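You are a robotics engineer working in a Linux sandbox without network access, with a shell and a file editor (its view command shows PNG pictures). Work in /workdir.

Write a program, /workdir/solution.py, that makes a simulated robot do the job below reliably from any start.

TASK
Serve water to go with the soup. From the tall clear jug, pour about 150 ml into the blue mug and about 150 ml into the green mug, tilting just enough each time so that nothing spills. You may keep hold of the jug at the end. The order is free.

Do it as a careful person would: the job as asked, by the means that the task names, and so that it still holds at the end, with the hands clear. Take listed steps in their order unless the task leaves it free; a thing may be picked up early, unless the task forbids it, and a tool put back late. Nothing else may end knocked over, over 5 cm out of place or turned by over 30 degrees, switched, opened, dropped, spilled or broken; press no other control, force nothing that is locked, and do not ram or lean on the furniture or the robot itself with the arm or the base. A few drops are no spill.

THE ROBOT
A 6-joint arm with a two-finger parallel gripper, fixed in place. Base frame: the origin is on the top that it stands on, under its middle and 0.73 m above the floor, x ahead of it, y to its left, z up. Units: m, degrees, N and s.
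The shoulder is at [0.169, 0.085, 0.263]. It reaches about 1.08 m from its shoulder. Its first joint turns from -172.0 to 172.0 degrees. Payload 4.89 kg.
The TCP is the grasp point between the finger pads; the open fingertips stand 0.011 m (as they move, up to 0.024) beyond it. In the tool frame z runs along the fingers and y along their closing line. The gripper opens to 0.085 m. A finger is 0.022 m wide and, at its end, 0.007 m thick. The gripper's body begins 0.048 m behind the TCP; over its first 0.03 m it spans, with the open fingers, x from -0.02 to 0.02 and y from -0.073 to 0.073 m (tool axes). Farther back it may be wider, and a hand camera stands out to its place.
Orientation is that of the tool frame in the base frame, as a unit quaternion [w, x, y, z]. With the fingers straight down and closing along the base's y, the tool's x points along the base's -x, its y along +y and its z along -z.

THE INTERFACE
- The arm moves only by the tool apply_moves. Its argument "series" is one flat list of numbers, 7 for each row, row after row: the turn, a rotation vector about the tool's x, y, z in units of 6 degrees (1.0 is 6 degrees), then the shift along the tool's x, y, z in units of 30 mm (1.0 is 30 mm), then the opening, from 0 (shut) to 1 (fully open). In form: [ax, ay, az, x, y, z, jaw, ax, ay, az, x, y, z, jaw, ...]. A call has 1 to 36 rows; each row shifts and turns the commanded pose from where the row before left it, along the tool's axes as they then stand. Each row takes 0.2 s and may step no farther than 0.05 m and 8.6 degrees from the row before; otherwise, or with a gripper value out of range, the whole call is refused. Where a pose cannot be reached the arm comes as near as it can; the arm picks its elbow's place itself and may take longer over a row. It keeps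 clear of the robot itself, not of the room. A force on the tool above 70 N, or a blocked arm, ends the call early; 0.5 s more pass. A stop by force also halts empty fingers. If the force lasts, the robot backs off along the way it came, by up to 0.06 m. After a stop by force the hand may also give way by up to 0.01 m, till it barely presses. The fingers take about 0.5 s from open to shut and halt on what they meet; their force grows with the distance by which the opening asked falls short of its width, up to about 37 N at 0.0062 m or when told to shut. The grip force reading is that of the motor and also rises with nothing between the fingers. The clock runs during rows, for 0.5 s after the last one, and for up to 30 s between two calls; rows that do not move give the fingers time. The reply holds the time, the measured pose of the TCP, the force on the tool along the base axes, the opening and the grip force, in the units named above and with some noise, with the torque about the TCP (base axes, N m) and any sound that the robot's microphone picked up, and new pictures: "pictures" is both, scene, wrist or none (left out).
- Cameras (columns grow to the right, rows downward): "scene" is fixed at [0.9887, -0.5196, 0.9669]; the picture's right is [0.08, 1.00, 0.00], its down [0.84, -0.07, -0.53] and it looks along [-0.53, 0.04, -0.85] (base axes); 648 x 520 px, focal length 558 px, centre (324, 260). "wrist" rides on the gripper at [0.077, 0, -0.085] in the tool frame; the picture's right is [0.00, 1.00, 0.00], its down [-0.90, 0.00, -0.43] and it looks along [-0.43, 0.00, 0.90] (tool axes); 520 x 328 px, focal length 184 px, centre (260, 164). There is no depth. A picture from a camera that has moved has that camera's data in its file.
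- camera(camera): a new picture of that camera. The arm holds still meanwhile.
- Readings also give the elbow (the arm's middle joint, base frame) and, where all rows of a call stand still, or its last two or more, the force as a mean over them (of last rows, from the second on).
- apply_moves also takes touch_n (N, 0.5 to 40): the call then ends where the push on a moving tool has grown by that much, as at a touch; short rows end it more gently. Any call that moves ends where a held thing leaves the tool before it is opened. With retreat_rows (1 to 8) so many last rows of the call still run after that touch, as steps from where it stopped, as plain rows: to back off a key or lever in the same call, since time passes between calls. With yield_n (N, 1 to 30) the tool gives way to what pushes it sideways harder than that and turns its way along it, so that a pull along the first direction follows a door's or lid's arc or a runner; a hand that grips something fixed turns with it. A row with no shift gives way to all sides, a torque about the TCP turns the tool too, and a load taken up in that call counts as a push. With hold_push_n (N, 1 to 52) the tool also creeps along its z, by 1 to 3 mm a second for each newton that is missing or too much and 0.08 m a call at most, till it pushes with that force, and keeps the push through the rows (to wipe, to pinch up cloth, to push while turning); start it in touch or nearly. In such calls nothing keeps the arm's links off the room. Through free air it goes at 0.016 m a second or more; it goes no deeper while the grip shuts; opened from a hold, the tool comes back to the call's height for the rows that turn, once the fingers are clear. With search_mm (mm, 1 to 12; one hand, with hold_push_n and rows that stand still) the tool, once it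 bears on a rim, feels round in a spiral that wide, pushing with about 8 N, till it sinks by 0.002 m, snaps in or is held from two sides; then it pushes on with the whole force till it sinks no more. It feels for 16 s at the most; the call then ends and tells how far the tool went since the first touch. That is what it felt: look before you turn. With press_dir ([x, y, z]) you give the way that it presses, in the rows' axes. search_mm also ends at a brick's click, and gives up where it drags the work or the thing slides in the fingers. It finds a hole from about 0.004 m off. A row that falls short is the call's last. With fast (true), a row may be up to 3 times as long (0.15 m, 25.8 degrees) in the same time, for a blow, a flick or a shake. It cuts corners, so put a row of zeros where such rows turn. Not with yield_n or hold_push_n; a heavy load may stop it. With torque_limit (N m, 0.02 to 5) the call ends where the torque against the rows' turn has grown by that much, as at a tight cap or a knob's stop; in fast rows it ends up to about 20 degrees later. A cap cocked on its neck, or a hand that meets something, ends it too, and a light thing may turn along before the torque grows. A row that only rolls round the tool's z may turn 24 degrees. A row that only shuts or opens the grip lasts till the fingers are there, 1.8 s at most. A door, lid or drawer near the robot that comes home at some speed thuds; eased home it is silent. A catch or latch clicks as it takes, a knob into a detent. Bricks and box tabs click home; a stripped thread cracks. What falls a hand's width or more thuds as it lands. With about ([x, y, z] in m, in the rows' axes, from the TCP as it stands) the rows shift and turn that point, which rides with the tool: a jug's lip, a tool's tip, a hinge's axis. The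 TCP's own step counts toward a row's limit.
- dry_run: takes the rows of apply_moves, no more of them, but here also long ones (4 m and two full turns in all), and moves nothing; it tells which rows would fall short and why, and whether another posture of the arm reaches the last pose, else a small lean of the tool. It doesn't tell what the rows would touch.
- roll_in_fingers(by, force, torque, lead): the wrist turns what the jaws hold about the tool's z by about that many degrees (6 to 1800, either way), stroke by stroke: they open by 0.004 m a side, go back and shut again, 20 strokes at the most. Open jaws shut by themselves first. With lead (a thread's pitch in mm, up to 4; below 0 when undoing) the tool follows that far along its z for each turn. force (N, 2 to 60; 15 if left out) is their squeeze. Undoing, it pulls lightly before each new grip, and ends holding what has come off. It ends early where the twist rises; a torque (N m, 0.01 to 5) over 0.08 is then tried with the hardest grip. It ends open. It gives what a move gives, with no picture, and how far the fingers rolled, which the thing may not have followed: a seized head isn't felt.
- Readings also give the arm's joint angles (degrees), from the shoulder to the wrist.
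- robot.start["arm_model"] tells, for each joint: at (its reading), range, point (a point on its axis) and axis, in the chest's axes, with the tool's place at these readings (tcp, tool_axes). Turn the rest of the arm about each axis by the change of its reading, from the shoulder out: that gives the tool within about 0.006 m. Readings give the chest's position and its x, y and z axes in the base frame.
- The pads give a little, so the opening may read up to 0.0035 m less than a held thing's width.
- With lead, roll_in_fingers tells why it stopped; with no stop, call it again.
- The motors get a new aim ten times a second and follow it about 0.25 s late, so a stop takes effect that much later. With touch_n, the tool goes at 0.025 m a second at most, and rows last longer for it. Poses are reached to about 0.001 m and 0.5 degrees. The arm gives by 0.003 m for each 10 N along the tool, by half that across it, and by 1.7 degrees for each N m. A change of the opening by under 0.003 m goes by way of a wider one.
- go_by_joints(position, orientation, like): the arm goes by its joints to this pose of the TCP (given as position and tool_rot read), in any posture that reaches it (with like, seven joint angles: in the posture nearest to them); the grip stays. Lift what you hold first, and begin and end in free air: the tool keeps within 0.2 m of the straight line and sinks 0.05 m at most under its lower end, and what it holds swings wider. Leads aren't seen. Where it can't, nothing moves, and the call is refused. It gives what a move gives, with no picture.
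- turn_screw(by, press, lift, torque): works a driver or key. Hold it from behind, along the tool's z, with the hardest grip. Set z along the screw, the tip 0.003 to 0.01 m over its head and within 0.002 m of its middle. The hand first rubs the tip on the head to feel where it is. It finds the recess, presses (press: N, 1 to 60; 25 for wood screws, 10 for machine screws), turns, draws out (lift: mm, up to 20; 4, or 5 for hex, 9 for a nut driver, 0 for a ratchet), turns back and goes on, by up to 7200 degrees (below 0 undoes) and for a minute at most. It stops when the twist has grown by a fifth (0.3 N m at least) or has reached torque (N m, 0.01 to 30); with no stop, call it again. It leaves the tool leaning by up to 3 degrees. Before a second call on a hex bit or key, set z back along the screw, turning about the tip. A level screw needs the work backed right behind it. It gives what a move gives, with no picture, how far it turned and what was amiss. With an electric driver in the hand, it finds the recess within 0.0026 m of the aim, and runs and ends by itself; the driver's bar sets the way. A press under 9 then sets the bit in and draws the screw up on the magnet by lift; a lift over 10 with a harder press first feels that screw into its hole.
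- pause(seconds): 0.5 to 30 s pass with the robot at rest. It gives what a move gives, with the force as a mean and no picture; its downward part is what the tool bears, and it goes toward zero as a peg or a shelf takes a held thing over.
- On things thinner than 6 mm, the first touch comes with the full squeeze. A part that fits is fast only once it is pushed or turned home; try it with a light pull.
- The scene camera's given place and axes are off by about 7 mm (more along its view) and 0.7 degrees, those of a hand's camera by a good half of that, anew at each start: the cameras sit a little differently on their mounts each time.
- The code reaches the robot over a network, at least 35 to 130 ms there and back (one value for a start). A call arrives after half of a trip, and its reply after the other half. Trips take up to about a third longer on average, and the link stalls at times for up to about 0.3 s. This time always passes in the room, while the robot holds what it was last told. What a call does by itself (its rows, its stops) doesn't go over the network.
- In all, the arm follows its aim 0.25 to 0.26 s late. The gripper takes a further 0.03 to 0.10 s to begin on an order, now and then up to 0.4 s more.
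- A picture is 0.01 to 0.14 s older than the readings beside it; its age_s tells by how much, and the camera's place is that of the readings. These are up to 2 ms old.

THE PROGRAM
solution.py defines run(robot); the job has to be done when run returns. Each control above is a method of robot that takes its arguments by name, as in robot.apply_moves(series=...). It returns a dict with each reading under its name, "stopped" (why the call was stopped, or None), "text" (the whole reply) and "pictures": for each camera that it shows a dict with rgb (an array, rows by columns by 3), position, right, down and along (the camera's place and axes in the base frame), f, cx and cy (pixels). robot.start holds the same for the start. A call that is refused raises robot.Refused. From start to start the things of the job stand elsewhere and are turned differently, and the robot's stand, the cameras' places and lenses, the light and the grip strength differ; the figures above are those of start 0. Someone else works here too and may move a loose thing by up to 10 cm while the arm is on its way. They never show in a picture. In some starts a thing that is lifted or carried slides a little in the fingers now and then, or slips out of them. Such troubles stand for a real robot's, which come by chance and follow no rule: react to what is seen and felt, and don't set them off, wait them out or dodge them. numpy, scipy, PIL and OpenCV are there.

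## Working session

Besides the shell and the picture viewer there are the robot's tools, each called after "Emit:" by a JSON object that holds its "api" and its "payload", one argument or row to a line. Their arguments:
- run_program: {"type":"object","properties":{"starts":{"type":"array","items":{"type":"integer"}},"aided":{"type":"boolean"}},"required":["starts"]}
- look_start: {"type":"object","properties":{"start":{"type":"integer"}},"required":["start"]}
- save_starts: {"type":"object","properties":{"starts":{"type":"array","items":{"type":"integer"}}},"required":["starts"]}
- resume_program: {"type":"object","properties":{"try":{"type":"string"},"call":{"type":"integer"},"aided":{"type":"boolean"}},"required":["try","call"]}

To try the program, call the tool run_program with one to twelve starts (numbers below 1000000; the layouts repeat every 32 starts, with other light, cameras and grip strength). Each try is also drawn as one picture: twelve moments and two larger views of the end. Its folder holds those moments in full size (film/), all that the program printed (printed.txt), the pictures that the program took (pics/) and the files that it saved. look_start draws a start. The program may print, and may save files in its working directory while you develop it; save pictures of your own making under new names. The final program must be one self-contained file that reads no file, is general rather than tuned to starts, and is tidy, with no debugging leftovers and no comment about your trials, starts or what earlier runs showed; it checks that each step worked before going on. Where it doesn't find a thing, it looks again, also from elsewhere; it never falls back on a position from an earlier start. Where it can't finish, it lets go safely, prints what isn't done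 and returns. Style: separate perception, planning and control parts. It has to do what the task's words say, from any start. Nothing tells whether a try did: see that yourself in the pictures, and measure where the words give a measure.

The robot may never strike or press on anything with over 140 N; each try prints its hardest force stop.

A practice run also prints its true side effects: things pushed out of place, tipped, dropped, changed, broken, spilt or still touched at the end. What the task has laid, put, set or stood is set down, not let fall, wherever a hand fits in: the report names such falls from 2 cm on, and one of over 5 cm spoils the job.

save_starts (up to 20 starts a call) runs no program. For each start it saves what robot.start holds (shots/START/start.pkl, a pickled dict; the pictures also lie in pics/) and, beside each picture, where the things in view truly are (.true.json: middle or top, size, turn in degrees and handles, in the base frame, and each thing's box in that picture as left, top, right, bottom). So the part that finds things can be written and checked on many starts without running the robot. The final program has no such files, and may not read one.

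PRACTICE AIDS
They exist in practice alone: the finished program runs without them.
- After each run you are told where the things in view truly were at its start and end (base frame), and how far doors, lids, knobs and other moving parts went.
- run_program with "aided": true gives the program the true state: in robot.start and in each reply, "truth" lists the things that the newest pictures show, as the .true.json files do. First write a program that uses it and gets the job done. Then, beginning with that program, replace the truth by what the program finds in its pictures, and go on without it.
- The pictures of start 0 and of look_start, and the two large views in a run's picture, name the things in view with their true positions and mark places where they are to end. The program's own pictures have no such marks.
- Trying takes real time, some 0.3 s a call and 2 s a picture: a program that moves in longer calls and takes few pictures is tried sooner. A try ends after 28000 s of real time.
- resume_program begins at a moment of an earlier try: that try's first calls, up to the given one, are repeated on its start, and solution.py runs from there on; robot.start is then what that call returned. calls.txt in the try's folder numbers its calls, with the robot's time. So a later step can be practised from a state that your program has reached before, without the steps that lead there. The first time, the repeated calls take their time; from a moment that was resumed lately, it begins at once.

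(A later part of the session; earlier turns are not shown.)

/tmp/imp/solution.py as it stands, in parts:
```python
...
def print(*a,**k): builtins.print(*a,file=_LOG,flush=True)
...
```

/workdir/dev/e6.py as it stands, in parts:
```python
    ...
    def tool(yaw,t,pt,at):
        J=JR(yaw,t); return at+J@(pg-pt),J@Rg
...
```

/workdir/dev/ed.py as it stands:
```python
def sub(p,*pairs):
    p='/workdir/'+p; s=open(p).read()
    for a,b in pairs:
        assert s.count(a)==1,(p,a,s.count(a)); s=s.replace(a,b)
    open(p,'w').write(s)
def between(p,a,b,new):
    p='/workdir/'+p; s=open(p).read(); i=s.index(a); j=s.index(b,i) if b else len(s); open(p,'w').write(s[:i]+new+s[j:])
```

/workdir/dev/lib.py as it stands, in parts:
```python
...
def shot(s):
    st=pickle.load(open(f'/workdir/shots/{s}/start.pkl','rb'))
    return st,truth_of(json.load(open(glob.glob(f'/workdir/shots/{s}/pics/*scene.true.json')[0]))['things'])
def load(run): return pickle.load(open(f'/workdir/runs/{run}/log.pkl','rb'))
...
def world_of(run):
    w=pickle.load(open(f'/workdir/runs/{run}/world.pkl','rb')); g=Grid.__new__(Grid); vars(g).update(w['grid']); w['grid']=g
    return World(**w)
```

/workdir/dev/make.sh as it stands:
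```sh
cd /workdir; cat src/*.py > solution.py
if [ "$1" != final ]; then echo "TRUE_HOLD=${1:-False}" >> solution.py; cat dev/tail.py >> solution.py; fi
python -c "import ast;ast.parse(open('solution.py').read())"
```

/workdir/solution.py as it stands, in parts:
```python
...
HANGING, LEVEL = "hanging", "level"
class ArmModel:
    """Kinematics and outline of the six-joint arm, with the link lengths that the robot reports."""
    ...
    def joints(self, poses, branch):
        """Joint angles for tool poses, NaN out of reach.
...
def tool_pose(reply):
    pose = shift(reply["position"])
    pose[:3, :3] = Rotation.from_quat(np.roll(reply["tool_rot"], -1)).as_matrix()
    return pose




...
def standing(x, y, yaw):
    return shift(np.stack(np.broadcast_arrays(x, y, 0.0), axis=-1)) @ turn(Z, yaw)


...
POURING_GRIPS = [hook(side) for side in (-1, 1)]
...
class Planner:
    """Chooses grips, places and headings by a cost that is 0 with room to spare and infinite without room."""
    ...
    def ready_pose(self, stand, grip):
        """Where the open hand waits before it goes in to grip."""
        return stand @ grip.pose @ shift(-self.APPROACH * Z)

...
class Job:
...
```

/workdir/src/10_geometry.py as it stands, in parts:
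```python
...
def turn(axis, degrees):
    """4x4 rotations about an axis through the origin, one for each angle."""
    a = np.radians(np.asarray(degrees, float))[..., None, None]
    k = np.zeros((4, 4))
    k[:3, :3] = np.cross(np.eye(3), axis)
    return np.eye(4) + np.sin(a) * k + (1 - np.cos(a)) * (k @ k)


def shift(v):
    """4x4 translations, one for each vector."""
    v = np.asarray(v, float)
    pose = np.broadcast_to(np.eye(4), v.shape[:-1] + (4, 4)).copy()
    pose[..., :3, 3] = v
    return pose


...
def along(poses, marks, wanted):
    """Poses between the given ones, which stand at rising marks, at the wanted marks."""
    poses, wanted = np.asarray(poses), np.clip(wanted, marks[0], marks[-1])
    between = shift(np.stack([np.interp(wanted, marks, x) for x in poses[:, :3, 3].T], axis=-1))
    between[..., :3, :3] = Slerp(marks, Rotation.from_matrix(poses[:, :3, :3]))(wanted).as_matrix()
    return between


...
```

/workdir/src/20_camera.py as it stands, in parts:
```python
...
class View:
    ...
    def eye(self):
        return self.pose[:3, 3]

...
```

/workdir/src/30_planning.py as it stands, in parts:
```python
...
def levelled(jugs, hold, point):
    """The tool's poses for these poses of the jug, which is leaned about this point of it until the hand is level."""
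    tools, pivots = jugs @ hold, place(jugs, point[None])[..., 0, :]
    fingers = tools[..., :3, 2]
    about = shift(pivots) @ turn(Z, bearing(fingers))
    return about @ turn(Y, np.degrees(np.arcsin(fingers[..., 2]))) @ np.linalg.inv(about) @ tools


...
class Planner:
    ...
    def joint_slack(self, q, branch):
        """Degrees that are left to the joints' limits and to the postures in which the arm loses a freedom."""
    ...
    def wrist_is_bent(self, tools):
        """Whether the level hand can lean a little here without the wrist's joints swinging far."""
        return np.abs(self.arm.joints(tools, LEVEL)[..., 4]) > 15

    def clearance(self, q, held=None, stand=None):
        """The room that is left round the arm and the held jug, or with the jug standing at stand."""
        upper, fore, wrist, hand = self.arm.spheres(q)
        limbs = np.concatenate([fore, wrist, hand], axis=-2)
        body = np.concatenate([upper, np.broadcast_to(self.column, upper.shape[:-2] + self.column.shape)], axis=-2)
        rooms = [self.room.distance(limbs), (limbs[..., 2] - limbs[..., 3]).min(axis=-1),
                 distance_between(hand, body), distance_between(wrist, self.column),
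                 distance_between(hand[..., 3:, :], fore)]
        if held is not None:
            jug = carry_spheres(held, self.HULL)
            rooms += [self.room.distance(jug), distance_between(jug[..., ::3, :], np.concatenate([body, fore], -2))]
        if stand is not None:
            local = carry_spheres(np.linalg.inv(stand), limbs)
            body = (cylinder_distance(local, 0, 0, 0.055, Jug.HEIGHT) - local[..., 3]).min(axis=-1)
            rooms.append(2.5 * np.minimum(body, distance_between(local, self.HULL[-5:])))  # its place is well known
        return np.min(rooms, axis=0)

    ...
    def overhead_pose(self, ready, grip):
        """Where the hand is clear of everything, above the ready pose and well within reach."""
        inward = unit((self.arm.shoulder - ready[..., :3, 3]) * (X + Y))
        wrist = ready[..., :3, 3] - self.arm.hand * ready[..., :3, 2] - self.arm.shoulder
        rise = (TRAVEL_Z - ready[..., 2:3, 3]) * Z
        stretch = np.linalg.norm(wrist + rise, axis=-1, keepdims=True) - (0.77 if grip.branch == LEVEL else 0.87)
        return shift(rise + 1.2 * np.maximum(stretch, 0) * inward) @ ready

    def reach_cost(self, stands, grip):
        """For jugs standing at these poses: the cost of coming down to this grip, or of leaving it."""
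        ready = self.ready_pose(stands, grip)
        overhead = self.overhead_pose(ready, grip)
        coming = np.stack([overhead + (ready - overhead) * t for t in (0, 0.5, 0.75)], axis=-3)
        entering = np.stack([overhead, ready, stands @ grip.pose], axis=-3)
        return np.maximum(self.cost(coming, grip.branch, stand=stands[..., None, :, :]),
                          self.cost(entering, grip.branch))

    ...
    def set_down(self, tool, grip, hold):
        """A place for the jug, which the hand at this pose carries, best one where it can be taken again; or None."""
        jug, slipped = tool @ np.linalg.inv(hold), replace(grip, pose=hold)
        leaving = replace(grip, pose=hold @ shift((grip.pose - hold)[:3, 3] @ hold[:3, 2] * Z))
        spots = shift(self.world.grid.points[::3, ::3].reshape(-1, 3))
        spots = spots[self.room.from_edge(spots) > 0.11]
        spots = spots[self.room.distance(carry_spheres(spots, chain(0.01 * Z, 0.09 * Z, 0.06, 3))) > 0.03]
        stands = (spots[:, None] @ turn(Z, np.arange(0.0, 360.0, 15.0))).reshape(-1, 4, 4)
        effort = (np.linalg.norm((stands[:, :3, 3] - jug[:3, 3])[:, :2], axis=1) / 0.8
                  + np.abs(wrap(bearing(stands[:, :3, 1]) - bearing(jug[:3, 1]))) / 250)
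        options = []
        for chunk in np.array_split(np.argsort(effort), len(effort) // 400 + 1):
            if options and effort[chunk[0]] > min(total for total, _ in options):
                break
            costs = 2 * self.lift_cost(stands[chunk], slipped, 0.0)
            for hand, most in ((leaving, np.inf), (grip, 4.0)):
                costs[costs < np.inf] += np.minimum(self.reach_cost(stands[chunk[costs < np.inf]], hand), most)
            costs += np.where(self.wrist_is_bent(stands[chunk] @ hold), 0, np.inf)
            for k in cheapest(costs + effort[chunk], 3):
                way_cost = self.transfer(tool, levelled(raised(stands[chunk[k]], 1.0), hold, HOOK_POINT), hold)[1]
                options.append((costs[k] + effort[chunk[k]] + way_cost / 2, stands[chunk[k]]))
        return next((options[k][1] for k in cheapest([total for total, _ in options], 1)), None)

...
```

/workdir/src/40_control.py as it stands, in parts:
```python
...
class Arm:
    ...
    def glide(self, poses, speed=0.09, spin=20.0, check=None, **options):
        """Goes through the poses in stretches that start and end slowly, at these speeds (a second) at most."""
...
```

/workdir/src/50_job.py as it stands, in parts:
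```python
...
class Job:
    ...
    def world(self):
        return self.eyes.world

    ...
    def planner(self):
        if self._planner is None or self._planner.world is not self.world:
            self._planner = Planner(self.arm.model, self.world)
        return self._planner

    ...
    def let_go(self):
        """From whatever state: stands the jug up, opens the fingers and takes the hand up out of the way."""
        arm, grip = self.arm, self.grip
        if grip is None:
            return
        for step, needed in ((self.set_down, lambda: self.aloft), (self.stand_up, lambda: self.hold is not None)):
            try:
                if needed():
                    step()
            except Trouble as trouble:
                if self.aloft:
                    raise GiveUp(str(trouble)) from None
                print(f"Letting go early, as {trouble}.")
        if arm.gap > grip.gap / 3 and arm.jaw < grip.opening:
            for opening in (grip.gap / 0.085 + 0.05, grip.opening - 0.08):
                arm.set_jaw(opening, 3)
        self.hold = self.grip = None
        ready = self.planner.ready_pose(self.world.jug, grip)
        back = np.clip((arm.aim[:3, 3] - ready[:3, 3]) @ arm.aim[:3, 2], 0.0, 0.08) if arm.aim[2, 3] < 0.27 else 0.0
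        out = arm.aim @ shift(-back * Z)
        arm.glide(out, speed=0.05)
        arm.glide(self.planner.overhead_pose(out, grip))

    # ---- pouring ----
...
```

```bash
cd /workdir && export OMP_NUM_THREADS=1; cat runs/027_start1346/printed.txt; tail -32 runs/026_start1346/calls.txt | cut -c1-200; tail -30 runs/027_start1346/solution.py; cat > /tmp/a1.py <<'E'
import sys; sys.path.insert(0,'/workdir/dev')
from lib import *
A=pickle.load(open('/workdir/runs/027_start1346/at.pkl','rb'))
print(type(A), A.keys() if isinstance(A,dict) else len(A))
st=A if isinstance(A,dict) else A[0]
print({k:v for k,v in st.items() if k not in('pictures','truth','text')})
w=world_of('026_start1346'); print(w.jug.round(3), w.mugs)
arm=ArmModel(shot(2)[0]); print(arm.limits)
g=POURING_GRIPS[1]
P=Planner(arm,w)
for nm,p in (('grip',w.jug@g.pose),('ready',P.ready_pose(w.jug,g)),('now',tool_pose(st))):
    print(nm,p[:3].round(3),arm.joints(p,LEVEL).round(1))
E
python /tmp/a1.py
```

```text
time: 635.7
position: [0.59, -0.5947, 0.1482]
tool_rot: [-0.22, 0.654, 0.218, 0.69]
contact_force: [0.4, -1.0, -0.5]
mean force: [-0.05, 0.26, 0.07]
wrist_torque: [0.0, 0.02, -0.03]
finger_gap: 0.0316
finger_force: 0.0
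joint angles: [-75.1, 86.2, 0.0, 12.0, 0.4, 21.4, -8.0]
elbow: [0.1788, -0.4095, 0.2923]
joints allow a turn about the tool's z of: [180.0, -160.0]
chest position: [-0.0001, -0.0, 0.263]
chest axes: [[1.0, 0.0, 0.0], [0.0, 1.0, 0.0], [0.0, 0.0, 1.0]]
would fall short: row 4, 7 (row 4: joint 3 at its end (1 is at the shoulder); short by 0.01 m and 0.0 degrees; no clear posture reaches the last pose from here; it does with the tool turned by [7.0, -8.0, -10.0] degrees about the base axes)
[0.5819, -0.6009, 0.1449] [-75.8, 91.5, 0.0, 2.1, -6.5, 21.7, -10.6] [-0.7, -0.1, -0.2] None []
[0.573, -0.6061, 0.1439] [-76.6, 92.0, 0.0, 1.2, -6.5, 22.3, -10.1] [-0.2, 0.0, 0.8] None []
[0.5688, -0.6085, 0.144] [-76.9, 91.9, 0.0, 1.1, -6.3, 22.6, -9.9] [0.6, 0.2, -0.7] None ['out of reach, approached as far as the arm can: row 2 (row 2: joint 3 at its end (1 is at the shoulder); short by 0.006 m and 0.0 degrees)']
[0.5607, -0.6137, 0.1438] [-77.6, 91.9, 0.0, 1.1, -5.7, 23.1, -9.2] [0.3, 0.1, -0.1] None []
[0.5526, -0.6187, 0.1441] [-78.2, 91.8, 0.0, 1.1, -5.2, 23.6, -8.6] [0.0, 0.3, 0.0] None []
[0.5527, -0.6187, 0.1441] [-78.2, 91.8, 0.0, 1.1, -5.2, 23.6, -8.6] [-0.7, -0.6, -0.7] None ['out of reach, approached as far as the arm can: row 1 (row 1: joint 3 at its end (1 is at the shoulder); short by 0.006 m and 0.0 degrees)']
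167 586.2 s apply_moves
168 592.4 s apply_moves
169 593.4 s apply_moves
170 597.5 s apply_moves
171 601.2 s apply_moves
172 603.2 s apply_moves
173 604.3 s pause
174 606.2 s apply_moves
175 607.3 s pause
176 609.3 s apply_moves
177 610.4 s pause
178 612.3 s apply_moves
179 613.4 s pause
180 615.4 s apply_moves
181 616.4 s pause
182 618.0 s apply_moves
183 619.1 s pause
184 620.0 s apply_moves
185 621.1 s pause
186 622.1 s apply_moves
187 623.1 s pause
188 624.1 s apply_moves
189 625.2 s pause
190 626.1 s apply_moves
191 627.2 s pause
192 628.2 s apply_moves
193 629.2 s pause
194 630.2 s apply_moves
195 631.3 s pause
196 632.6 s apply_moves
197 634.0 s apply_moves
198 635.9 s apply_moves
            self.trickle(colour, yaw)
        finally:
            if self.hold is not None:
                self.pour_to(mug, yaw, CARRY_TILT)
                self.weigh()
        self.look_at_hold()


def run(robot):
    job = Job(robot)
    try:
        job.serve()
    except (GiveUp, Trouble, robot.Refused) as reason:
        print(f"Stopping, as {reason}.")
        try:
            job.let_go()
        except (GiveUp, Trouble, robot.Refused) as reason:
            print(f"The jug could not be put down and left, as {reason}.")
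    for colour, amount in job.served.items():
        print(f"The {colour} mug has had {amount:.0f} ml" + (": not done." if colour in job.unserved else "."))

def run(robot):
    import pickle
    s=robot.start
    print(s['text'])
    pickle.dump({k:v for k,v in s.items() if k!='pictures'},open('at.pkl','wb'))
    print(robot.dry_run(series=[0,0,0,0,0,-0.01/0.03,0.37]*8)['text'])
    for k in range(6):
        r=robot.apply_moves(series=[0,0,0,0,0,-0.005/0.03,0.37]*2)
        print(r['position'],r['joint angles'],r['contact_force'],r['stopped'],[l for l in r['text'].split('\n') if 'short' in l])
<class 'dict'> dict_keys(['stopped', 'text', 'time', 'position', 'tool_rot', 'contact_force', 'mean force', 'wrist_torque', 'finger_gap', 'finger_force', 'joint angles', 'elbow', "joints allow a turn about the tool's z of", 'chest position', 'chest axes', 'truth', 'arm_model'])
{'stopped': None, 'time': 635.7, 'position': [0.59, -0.5947, 0.1482], 'tool_rot': [-0.22, 0.654, 0.218, 0.69], 'contact_force': [0.4, -1.0, -0.5], 'mean force': [-0.05, 0.26, 0.07], 'wrist_torque': [0.0, 0.02, -0.03], 'finger_gap': 0.0316, 'finger_force': 0.0, 'joint angles': [-75.1, 86.2, 0.0, 12.0, 0.4, 21.4, -8.0], 'elbow': [0.1788, -0.4095, 0.2923], "joints allow a turn about the tool's z of": [180.0, -160.0], 'chest position': [-0.0001, -0.0, 0.263], 'chest axes': [[1.0, 0.0, 0.0], [0.0, 1.0, 0.0], [0.0, 0.0, 1.0]], 'arm_model': {'at': [-51.28, 7.0, 0.0, 89.62, 96.61, 90.0, -51.28], 'range': [[-170.0, 170.0], [-95.0, 112.0], [0.0, 0.0], [2.0, 164.0], [-66.0, 273.0], [-170.0, 170.0], [-175.0, 175.0]], 'point': [[0.06, 0.0, 0.0], [0.1677, 0.0863, 0.0], [0.1677, 0.0863, 0.0], [0.0978, -0.036, 0.4219], [0.3414, -0.3398, 0.3767], [0.4405, -0.2604, 0.3767], [0.503, -0.3384, 0.2767]], 'axis': [[0.0, 0.0, 1.0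], [0.7802, 0.6255, 0.0], [0.0, 0.0, 0.0], [0.7802, 0.6255, 0.0], [-0.7802, -0.6255, 0.0], [-0.6255, 0.7802, 0.0], [0.0, 0.0001, -1.0]], 'slides': [False, False, False, False, False, False, False], 'tcp': [0.503, -0.3384, 0.1347], 'tool_axes': [[-1.0, 0.0, 0.0], [0.0, 1.0, 0.0001], [0.0, 0.0001, -1.0]]}}
[[ 0.506  0.862  0.     0.525]
 [-0.862  0.506  0.    -0.523]
 [ 0.     0.     1.     0.   ]
 [ 0.     0.     0.     1.   ]] {'blue': array([ 0.30189287, -0.4282456 ,  0.        ]), 'green': array([ 0.16716866, -0.26426374,  0.        ])}
[[-170.  170.]
 [ -95.  112.]
 [   2.  164.]
 [ -66.  273.]
 [-170.  170.]
 [-175.  175.]]
grip [[ 0.     0.506  0.862  0.575]
 [ 0.    -0.862  0.506 -0.615]
 [ 1.     0.     0.     0.14 ]] [-77.1  76.9  30.7  17.7  17.5   0. ]
ready [[ 0.     0.506  0.862  0.532]
 [ 0.    -0.862  0.506 -0.64 ]
 [ 1.     0.     0.     0.14 ]] [-80.5  79.3  25.9  15.1  20.9   0. ]
now [[-0.048  0.589  0.807  0.59 ]
 [-0.018 -0.808  0.589 -0.595]
 [ 0.999  0.013  0.049  0.148]] [-75.1  85.6  13.3   1.7  21.4  -7.4]
```

```bash
cd /workdir && export OMP_NUM_THREADS=1; cat > /tmp/e7.py <<'E'
import sys; sys.path.insert(0,'/workdir/dev')
from ed import *
sub('src/30_planning.py',
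('''            costs += np.where(self.wrist_is_bent(stands[chunk] @ hold), 0, np.inf)
''','''            costs += np.where(self.wrist_is_bent(stands[chunk] @ hold), 0, np.inf)
            costs += np.where(self.elbow_is_bent(self.ready_pose(stands[chunk], grip)), 0, 2.0)
'''),
('''    def clearance(self, q, held=None, stand=None):
''','''    def elbow_is_bent(self, tools):
        """Whether the level hand can lean a little here and stay within reach."""
        return self.arm.joints(tools, LEVEL)[..., 2] > 40

    def clearance(self, q, held=None, stand=None):
'''),
('''    def reach_cost(self, stands, grip):
''','''    def way_out(self, tool, stand, grip):
        """For the open hand at this pose: the pose that it backs off to, and the one that it then rises to."""
        depth = (tool - self.ready_pose(stand, grip))[:3, 3] @ tool[:3, 2]
        out = tool @ shift(-np.clip(depth, 0.0, 0.08) * Z) if tool[2, 3] < 0.27 else tool
        if grip.branch == LEVEL:
            out = levelled(out, np.eye(4), 0 * Z)
        return out, self.overhead_pose(out, grip)

    def reach_cost(self, stands, grip):
'''))
sub('src/50_job.py',
('''        ready = self.planner.ready_pose(self.world.jug, grip)
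        back = np.clip((arm.aim[:3, 3] - ready[:3, 3]) @ arm.aim[:3, 2], 0.0, 0.08) if arm.aim[2, 3] < 0.27 else 0.0
        out = arm.aim @ shift(-back * Z)
        arm.glide(out, speed=0.05)
        arm.glide(self.planner.overhead_pose(out, grip))
''','''        out, overhead = self.planner.way_out(arm.aim, self.world.jug, grip)
        arm.glide(out, speed=0.05)
        arm.glide(overhead)
'''))
E
python /tmp/e7.py; cat >> /tmp/a1.py <<'E'
out,ov=P.way_out(tool_pose(st),w.jug,g)
for p in along([tool_pose(st),out,ov],(0,1,2),np.linspace(0,2,11)): print(p[:3,3].round(3),arm.joints(p,LEVEL).round(1))
E
python /tmp/a1.py | tail -11; cat dev/disturb.py; cat src/24_world.py
```

```text
[ 0.59  -0.595  0.148] [-75.1  85.6  13.3   1.7  21.4  -7.4]
[ 0.578 -0.603  0.147] [-76.1  85.6  13.    3.   22.3  -5.9]
[ 0.566 -0.612  0.147] [-77.1  85.9  12.    3.9  23.3  -4.4]
[ 0.554 -0.621  0.146] [-78.   86.6  10.3   4.3  24.2  -3.1]
[ 0.542 -0.63   0.145] [-79.   87.9   7.4   4.   25.1  -1.9]
[ 0.53  -0.638  0.145] [-79.9   nan   nan   nan  26.1  -0.8]
[ 0.521 -0.626  0.192] [-80.4  77.5  21.9   9.3  26.6  -0.8]
[ 0.511 -0.613  0.239] [-81.   70.3  29.6   9.9  27.1  -0.8]
[ 0.502 -0.6    0.286] [-81.5  64.5  34.3   8.8  27.6  -0.8]
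[ 0.493 -0.587  0.333] [-82.1  59.5  37.1   6.7  28.2  -0.8]
[ 0.483 -0.574  0.38 ] [-82.6  55.3  38.5   3.7  28.8  -0.8]

# ---- belief corruption (stands in for things being moved) ----
_S={'looks':0,'mugs':set(),'skip':0}
def _rng():
    if 'rng' not in _S: _S['rng']=np.random.default_rng(int(abs(_L[0]['position'][0])*1e4))
    return _S['rng']
_lc=Job.look_closely
def _lc2(self):
    ok=_lc(self); w=self.world; R=_rng()
    if ok and _S['looks']<2 and not _S.get('just'):
        for _ in range(12):
            d=heading(R.uniform(0,360))*R.uniform(0.02,0.10); J=shift(d)@w.jug@turn(Z,R.uniform(-15,15)); P=Planner(self.arm.model,replace(w,jug=J))
            if P.room.distance(carry_spheres(J,P.HULL))>0.01 and P.room.from_edge(J[None])[0]>0.08:
                s=P.next_step(self.unserved)
                if s is not None:
                    _S['looks']+=1; _S['just']=True; _S['skip']=int(R.random()<0.5 and np.linalg.norm(d)<0.05); self.eyes.world=P.world; print('FAKE jug',np.round(d,3),'skip',_S['skip']); break
    else: _S['just']=False
    return ok
Job.look_closely=_lc2
_jm=Eyes.jug_has_moved
def _jm2(self,reply):
    if _S['skip']: _S['skip']=0; return False
    return _jm(self,reply)
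Eyes.jug_has_moved=_jm2
_co=Job.come_over
def _co2(self,colour):
    w=self.world; R=_rng()
    if colour not in _S['mugs']:
        for _ in range(20):
            d=heading(R.uniform(0,360))*R.uniform(0.02,0.10); w2=replace(w,mugs={**w.mugs,colour:w.mugs[colour]+d})
            if Planner(self.arm.model,w2).heading_for(colour,self.arm.aim,self.hold)[0] is not None:
                _S['mugs'].add(colour); self.eyes.world=w2; print('FAKE',colour,np.round(d,3)); break
    r=_co(self,colour); print('  mug error',np.round(self.world.mugs[colour]-w.mugs[colour],4)[:2]); return r
Job.come_over=_co2


@dataclass
class World:
    """What has been found on the table."""
    grid: Grid
    table: np.ndarray       # the cells that are table
    clutter: np.ndarray     # for each cell the height of things other than those below
    jug: np.ndarray         # its pose while it stands
    mugs: dict              # colour: the middle of its foot
    handles: dict           # colour: the direction of its handle, where that is known
    tumblers: list
    lookout: np.ndarray     # where the fixed camera is


@dataclass
class Sighting:
    """What one look has shown of the mugs, as sets of their colours; a hidden mug is in none of them."""
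    in_place: set
    moved: set
    doubtful: set           # seen elsewhere, but only in part: its handle may have passed for its wall


def clutter_of(grid, table, unseen, known):
    """The heights of all but the known things (centre, radius), carried on beyond the part of the table in view.

    Things are built up from their feet through what is unseen, and may spread on the way, as bowls and plates do.
    """
    inner = ndimage.binary_erosion(table, iterations=3)
    unknown = np.any((grid.points < ArmModel.PLATE[0] - 0.04) | (grid.points > ArmModel.PLATE[1] + 0.04), axis=-1)
    for centre, radius in known:
        unknown &= np.linalg.norm(grid.points - centre, axis=-1) > radius
    unseen = unseen & unknown
    parts, _ = ndimage.label(ndimage.binary_opening(unseen[0], np.ones((3, 3))) & inner)
    solid = (parts > 0) & (np.bincount(parts.ravel())[parts] * grid.cell ** 2 >= 0.05 ** 2)
    near_feet = ndimage.distance_transform_edt(~solid, sampling=grid.cell) < 0.08
    heights = np.zeros(grid.shape)
    for layer, top in zip(unseen, itertools.count(grid.cell, grid.cell)):
        solid = layer & near_feet & ndimage.binary_dilation(solid, iterations=3)
        heights[solid] = top
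    flat_rims = unknown & ndimage.binary_dilation((heights > 0) & inner, iterations=4)
    heights = np.maximum(heights, 0.025 * flat_rims)
    return heights[tuple(ndimage.distance_transform_edt(~inner, return_distances=False, return_indices=True))]


class Eyes:
    """Turns the robot's replies into views, and keeps the world up to date with them."""
    CLEAR_JUG = 0.19        # scores from which a thing counts as found
    CLEAR_AT_A_GLANCE = 0.33
    CLEAR_MUG = 0.25
    CLEAR_MOVE = 0.33

    def __init__(self, arm):
        self.arm = arm
        self.mounts = {"scene": np.eye(4), "wrist": np.eye(4)}
        self.world = None

    def views(self, *replies):
        views = []
        for reply in replies:
            for name, picture in reply["pictures"].items():
                views.append(View(name, picture, self.mounts[name]))
                if name == "scene":
                    views[-1].hide(np.vstack(self.arm.spheres(joint_readings(reply))))
        return views

    def glance(self, reply):
        """Roughly where the things of the job stand, from the fixed camera alone."""
        views = [view for view in self.views(reply) if view.name == "scene"]
        eye, sight = views[0].eye, views[0].pose[:3, 2]
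        middle = eye - sight * eye[2] / sight[2]
        jug, score = find_jug(views, Grid.around(middle, 0.75, 0.002))
        places = [jug[:3, 3]] if score > self.CLEAR_AT_A_GLANCE else []
        for colour in COLOURS:
            centre, score = find_mug(views, colour, Grid.around(middle, 0.75, 0.01))
            places += [centre] if score > self.CLEAR_MUG else []
        return np.mean(places or [middle], axis=0)

    def map(self, replies, middle):
        """Builds the world from pictures all over the table; returns the names of what isn't found."""
        fine, grid = Grid.around(middle, 0.72, 0.002), Grid.around(middle, 0.72, 0.01)
        self.mounts.update(calibrate(self.views(*replies), fine))
        views = self.views(*replies)
        jug, score = find_jug(views, fine)
        mugs = {colour: find_mug(views, colour, grid) for colour in COLOURS}
        missing = ["the jug"] * int(score < self.CLEAR_JUG)
        missing += [f"the {colour} mug" for colour, (_, score) in mugs.items() if score < self.CLEAR_MUG]
        if missing:
            return missing
        mugs = {colour: centre_on_rim(views, centre) for colour, (centre, _) in mugs.items()}
        known = [(jug[:3, 3], 0.10), (place(jug, 0.08 * X[None])[0], 0.06)] + [(at, 0.10) for at in mugs.values()]
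        tumblers = [centre for centre in find_tumblers(views, fine)
                    if all(np.linalg.norm(centre - other) > 0.07 for other in [jug[:3, 3], *mugs.values()])]
        table, unseen = map_table(views, fine, grid)
        clutter = clutter_of(grid, table, unseen, known + [(centre, 0.075) for centre in tumblers])
        handles = {colour: find_mug_handle(views, colour, centre) for colour, centre in mugs.items()}
        lookout = next(view.eye for view in views if view.name == "scene")
        self.world = World(grid, table, clutter, jug, mugs, handles, tumblers, lookout)
        return []

    def place_jug(self, *replies):
        """Finds the standing jug anew near where it is thought to be; False if it isn't there."""
        jug, score = find_jug(self.views(*replies), Grid.around(self.world.jug[:3, 3], 0.22, 0.002))
        if score > self.CLEAR_JUG:
            self.world = replace(self.world, jug=jug)
        return score > self.CLEAR_JUG

    def jug_has_moved(self, reply):
        """Whether these pictures show the standing jug elsewhere than it was."""
        views, known = self.views(reply), self.world.jug
        jug, score = find_jug(views, Grid.around(known[:3, 3], 0.2, 0.002))
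        if score < max(self.CLEAR_AT_A_GLANCE, rim_score(views, known, JUG_RIMS) + 0.15):
            return False
        if np.linalg.norm(jug[:3, 3] - known[:3, 3]) < 0.008:
            return False
        self.world = replace(self.world, jug=jug)
        return True

    def follow_mugs(self, reply, jug):
        """Tells which mugs these pictures show in their places, and notes the new places of those that have moved."""
        views, sighting = self.views(reply), Sighting(set(), set(), set())
        for colour, known in self.world.mugs.items():
            centre, score = find_mug(views, colour, Grid.around(known, 0.2, 0.01))
            if score < self.CLEAR_MUG:
                continue
            as_before = mug_score(views, colour, known)
            if np.linalg.norm(centre - known) < 0.012 or as_before > max(score - 0.2, self.CLEAR_MUG):
                sighting.in_place.add(colour)
            elif score > as_before + 0.2:
                if score > self.CLEAR_MOVE and (in_full_view(views, known, jug) or in_full_view(views, centre, jug)):
                    sighting.moved.add(colour)
                    self.world = replace(self.world, mugs={**self.world.mugs, colour: centre_on_rim(views, centre)},
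                                         handles={**self.world.handles, colour: None})
                else:
                    sighting.doubtful.add(colour)
        return sighting

    def hold(self, reply, grip, last, weight):
        """How the carried jug now lies in the fingers; the last hold stands unless it has clearly changed."""
        hold = find_hold(self.views(reply), reply, grip, last, weight)
        lips = place(np.linalg.inv([last, hold]), Jug.LIP[None])
        return hold if np.linalg.norm(lips[1] - lips[0]) > 0.005 else last
```

```bash
cd /workdir/dev && export OMP_NUM_THREADS=1; (timeout 500 python rl.py $(seq -32 -1) > /tmp/rl_a.txt 2>&1 &); timeout 500 python rl.py $(seq 0 39) > /tmp/rl_b.txt 2>&1; sleep 5; cat /tmp/rl_a.txt /tmp/rl_b.txt | grep -c down; grep -h -E "FAIL|NONE|NOWAY|LOOP|Error" /tmp/rl_a.txt /tmp/rl_b.txt; cat /tmp/rl_a.txt | sed 's/.*down//' | head -40
```

```text
40
IndexError: list index out of range
Traceback (most recent call last):
  File "/workdir/dev/rl.py", line 23, in <module>
    t=time.time(); print('%3d'%s,solve(sample(s) if s>=0 else world_of(runs[s]))+(' '+runs[s] if s<0 else ''),'%.0fs'%(time.time()-t),flush=True)
                                                                       ~~~~^^^
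IndexError: list index out of range
```

```bash
cd /workdir && export OMP_NUM_THREADS=1; cat > /tmp/e8.py <<'E'
import sys; sys.path.insert(0,'/workdir/dev')
from ed import *
sub('src/30_planning.py',
('self.elbow_is_bent(self.ready_pose(stands[chunk], grip))','self.elbow_is_bent(self.ready_pose(stands[chunk], leaving))'))
between('src/30_planning.py','    def way_out(','    def reach_cost(','''    def way_out(self, tool, stand, grip):
        """Where the open hand at this pose backs off to, swinging a little if the arm needs it, and then rises to."""
        depth = (tool - self.ready_pose(stand, grip))[:3, 3] @ tool[:3, 2]
        behind = tool @ shift(-np.clip(depth, 0.0, 0.08) * Z) if tool[2, 3] < 0.27 else tool
        swung = shift(behind[:3, 3]) @ turn(Z, (0, 4, -4, 8, -8, 12, -12)) @ shift(-behind[:3, 3]) @ behind
        slack = self.joint_slack(self.arm.joints(swung, grip.branch), grip.branch)
        out = swung[np.argmax(slack > 0)]
        return out, self.overhead_pose(out, grip)

''')
E
python /tmp/e8.py; python /tmp/a1.py | tail -11; python - <<'E'
import pickle
print(list(pickle.load(open('/tmp/wnew.pkl','rb'))))
E
sed 's/.*down//' /tmp/rl_b.txt | tr '\n' ';'
```

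```text
[ 0.59  -0.595  0.148] [-75.1  85.6  13.3   1.7  21.4  -7.4]
[ 0.578 -0.603  0.147] [-76.3  84.   16.8   3.5  21.   -7.6]
[ 0.566 -0.612  0.147] [-77.4  82.7  19.5   4.8  20.5  -7.7]
[ 0.554 -0.621  0.146] [-78.6  81.8  21.6   5.8  20.1  -7.9]
[ 0.542 -0.63   0.145] [-79.7  81.   23.3   6.6  19.6  -8.1]
[ 0.53  -0.638  0.145] [-80.8  80.4  24.8   7.2  19.2  -8.2]
[ 0.526 -0.632  0.192] [-81.1  74.7  29.6   6.4  19.4  -8.1]
[ 0.521 -0.626  0.239] [-81.4  69.9  32.3   4.5  19.7  -8. ]
[ 0.517 -0.62   0.286] [-81.6  65.9  33.4   1.7  19.9  -7.9]
[ 0.512 -0.614  0.333] [-81.9  62.6  33.1  -1.8  20.2  -7.8]
[ 0.508 -0.608  0.38 ] [-82.2  59.9  31.4  -6.2  20.5  -7.7]
['015_start11', '015_start16', '015_start23', '015_start5', '016_start131', '016_start132', '016_start134', '016_start135', '016_start137', '016_start138', '016_start140', '016_start142', '016_start143', '016_start145', '016_start147', '016_start148', '017_start150', '017_start152', '017_start153', '017_start154', '017_start156', '017_start157', '017_start158', '017_start159', '019_start166', '019_start169', '019_start174', '019_start183']
 D0.75 rel 178 q5=30 1s; D0.58 rel  75 q5=-109 1s; D0.75 rel  73 q5=-110 3s; D0.65 rel -16 q5=15 1s; D0.68 rel -14 q5=15 2s; D0.79 rel-136 q5=-132 1s; D0.74 rel  57 q5=-131 1s; D0.91 rel  77 q5=-105 5s; D0.79 rel -46 q5=-15 1s; D0.77 rel  77 q5=-105 2s; D0.87 rel  75 q5=-107 2s; D0.54 rel  72 q5=-114 1s; D0.73 rel  95 q5=-79 1s; D0.70 rel  73 q5=-111 1s; D0.83 rel  76 q5=-107 2s; D0.53 rel-117 q5=89 1s; D0.69 rel  74 q5=-110 1s; D0.66 rel-166 q5=48 2s; D0.66 rel -77 q5=-41 1s; D0.82 rel -62 q5=-32 1s; D0.63 rel-145 q5=66 1s; D0.82 rel -46 q5=-16 1s; D0.45 rel-105 q5=100 2s; D0.44 rel-104 q5=101 2s; D0.81 rel  77 q5=-105 1s; D0.46 rel  72 q5=80 1s; D0.59 rel   5 q5=33 4s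; D0.47 rel-108 q5=97 1s; D0.66 rel  62 q5=-125 1s; D0.70 rel  77 q5=-105 3s; D0.83 rel 138 q5=-18 1s; D0.43 rel -92 q5=108 1s; D0.82 rel  77 q5=-104 1s; D0.67 rel  95 q5=-78 1s; D0.74 rel  64 q5=-122 1s; D0.45 rel -99 q5=103 1s; D0.48 rel  43 q5=61 3s; D0.81 rel  89 q5=-88 1s; D0.70 rel -73 q5=-39 1s; D0.70 rel  68 q5=-118 3s;
```

```bash
cd /workdir/dev && export OMP_NUM_THREADS=1; (timeout 550 python rl.py $(seq -28 -1) $(seq 100 139) > /tmp/rl_a.txt 2>&1 &); timeout 550 python rl.py $(seq 0 69) > /tmp/rl_b.txt 2>&1; sleep 20; cat /tmp/rl_a.txt /tmp/rl_b.txt | grep -c down; grep -h -E "FAIL|NONE|NOWAY|LOOP|Error" /tmp/rl_a.txt /tmp/rl_b.txt; cd ..; bash dev/make.sh final; cat >> solution.py <<'E'

def run(robot):
    job=Job(robot); arm=job.arm; arm.jaw=0.37
    P=Planner.__new__(Planner); P.arm=arm.model
    out,ov=P.way_out(arm.aim,standing(0.525,-0.523,-59.6),POURING_GRIPS[1])
    arm.glide(out,speed=0.05); print(arm.reply['position'],arm.reply['joint angles'],arm.reply['contact_force'])
    arm.glide(ov); print(arm.reply['position'],arm.reply['joint angles'],arm.reply['contact_force'])
E
```

```text
138
```

Emit:
{"api": "resume_program", "payload": {
  "try": "026_start1346",
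  "call": 197,
  "aided": true
}}

```text
start 1346: the program ran to its end; ended at 644 s after 2 calls; force stops 0; side effects: none; picture: runs/028_start1346/film.png
truly, at the start (base frame, m): water jug middle [0.641, -0.669, 0.105], turned 50.0 degrees; mug middle [0.311, -0.444, 0.048], turned -54.0 degrees; mug middle [0.18, -0.273, 0.048], turned -25.0 degrees
truly, at the end (base frame, m): water jug middle [0.53, -0.543, 0.105], turned -58.0 degrees; mug middle [0.311, -0.444, 0.048], turned -54.0 degrees; mug middle [0.18, -0.273, 0.048], turned -25.0 degrees
[0.5309, -0.6395, 0.1412] [-80.8, 83.5, 0.0, 19.5, 1.3, 19.0, -12.2] [-0.6, -0.7, -0.2]
[0.5042, -0.6085, 0.3761] [-82.5, 61.1, 0.0, 30.3, -9.4, 20.7, -11.3] [-0.2, -0.1, 0.8]
```

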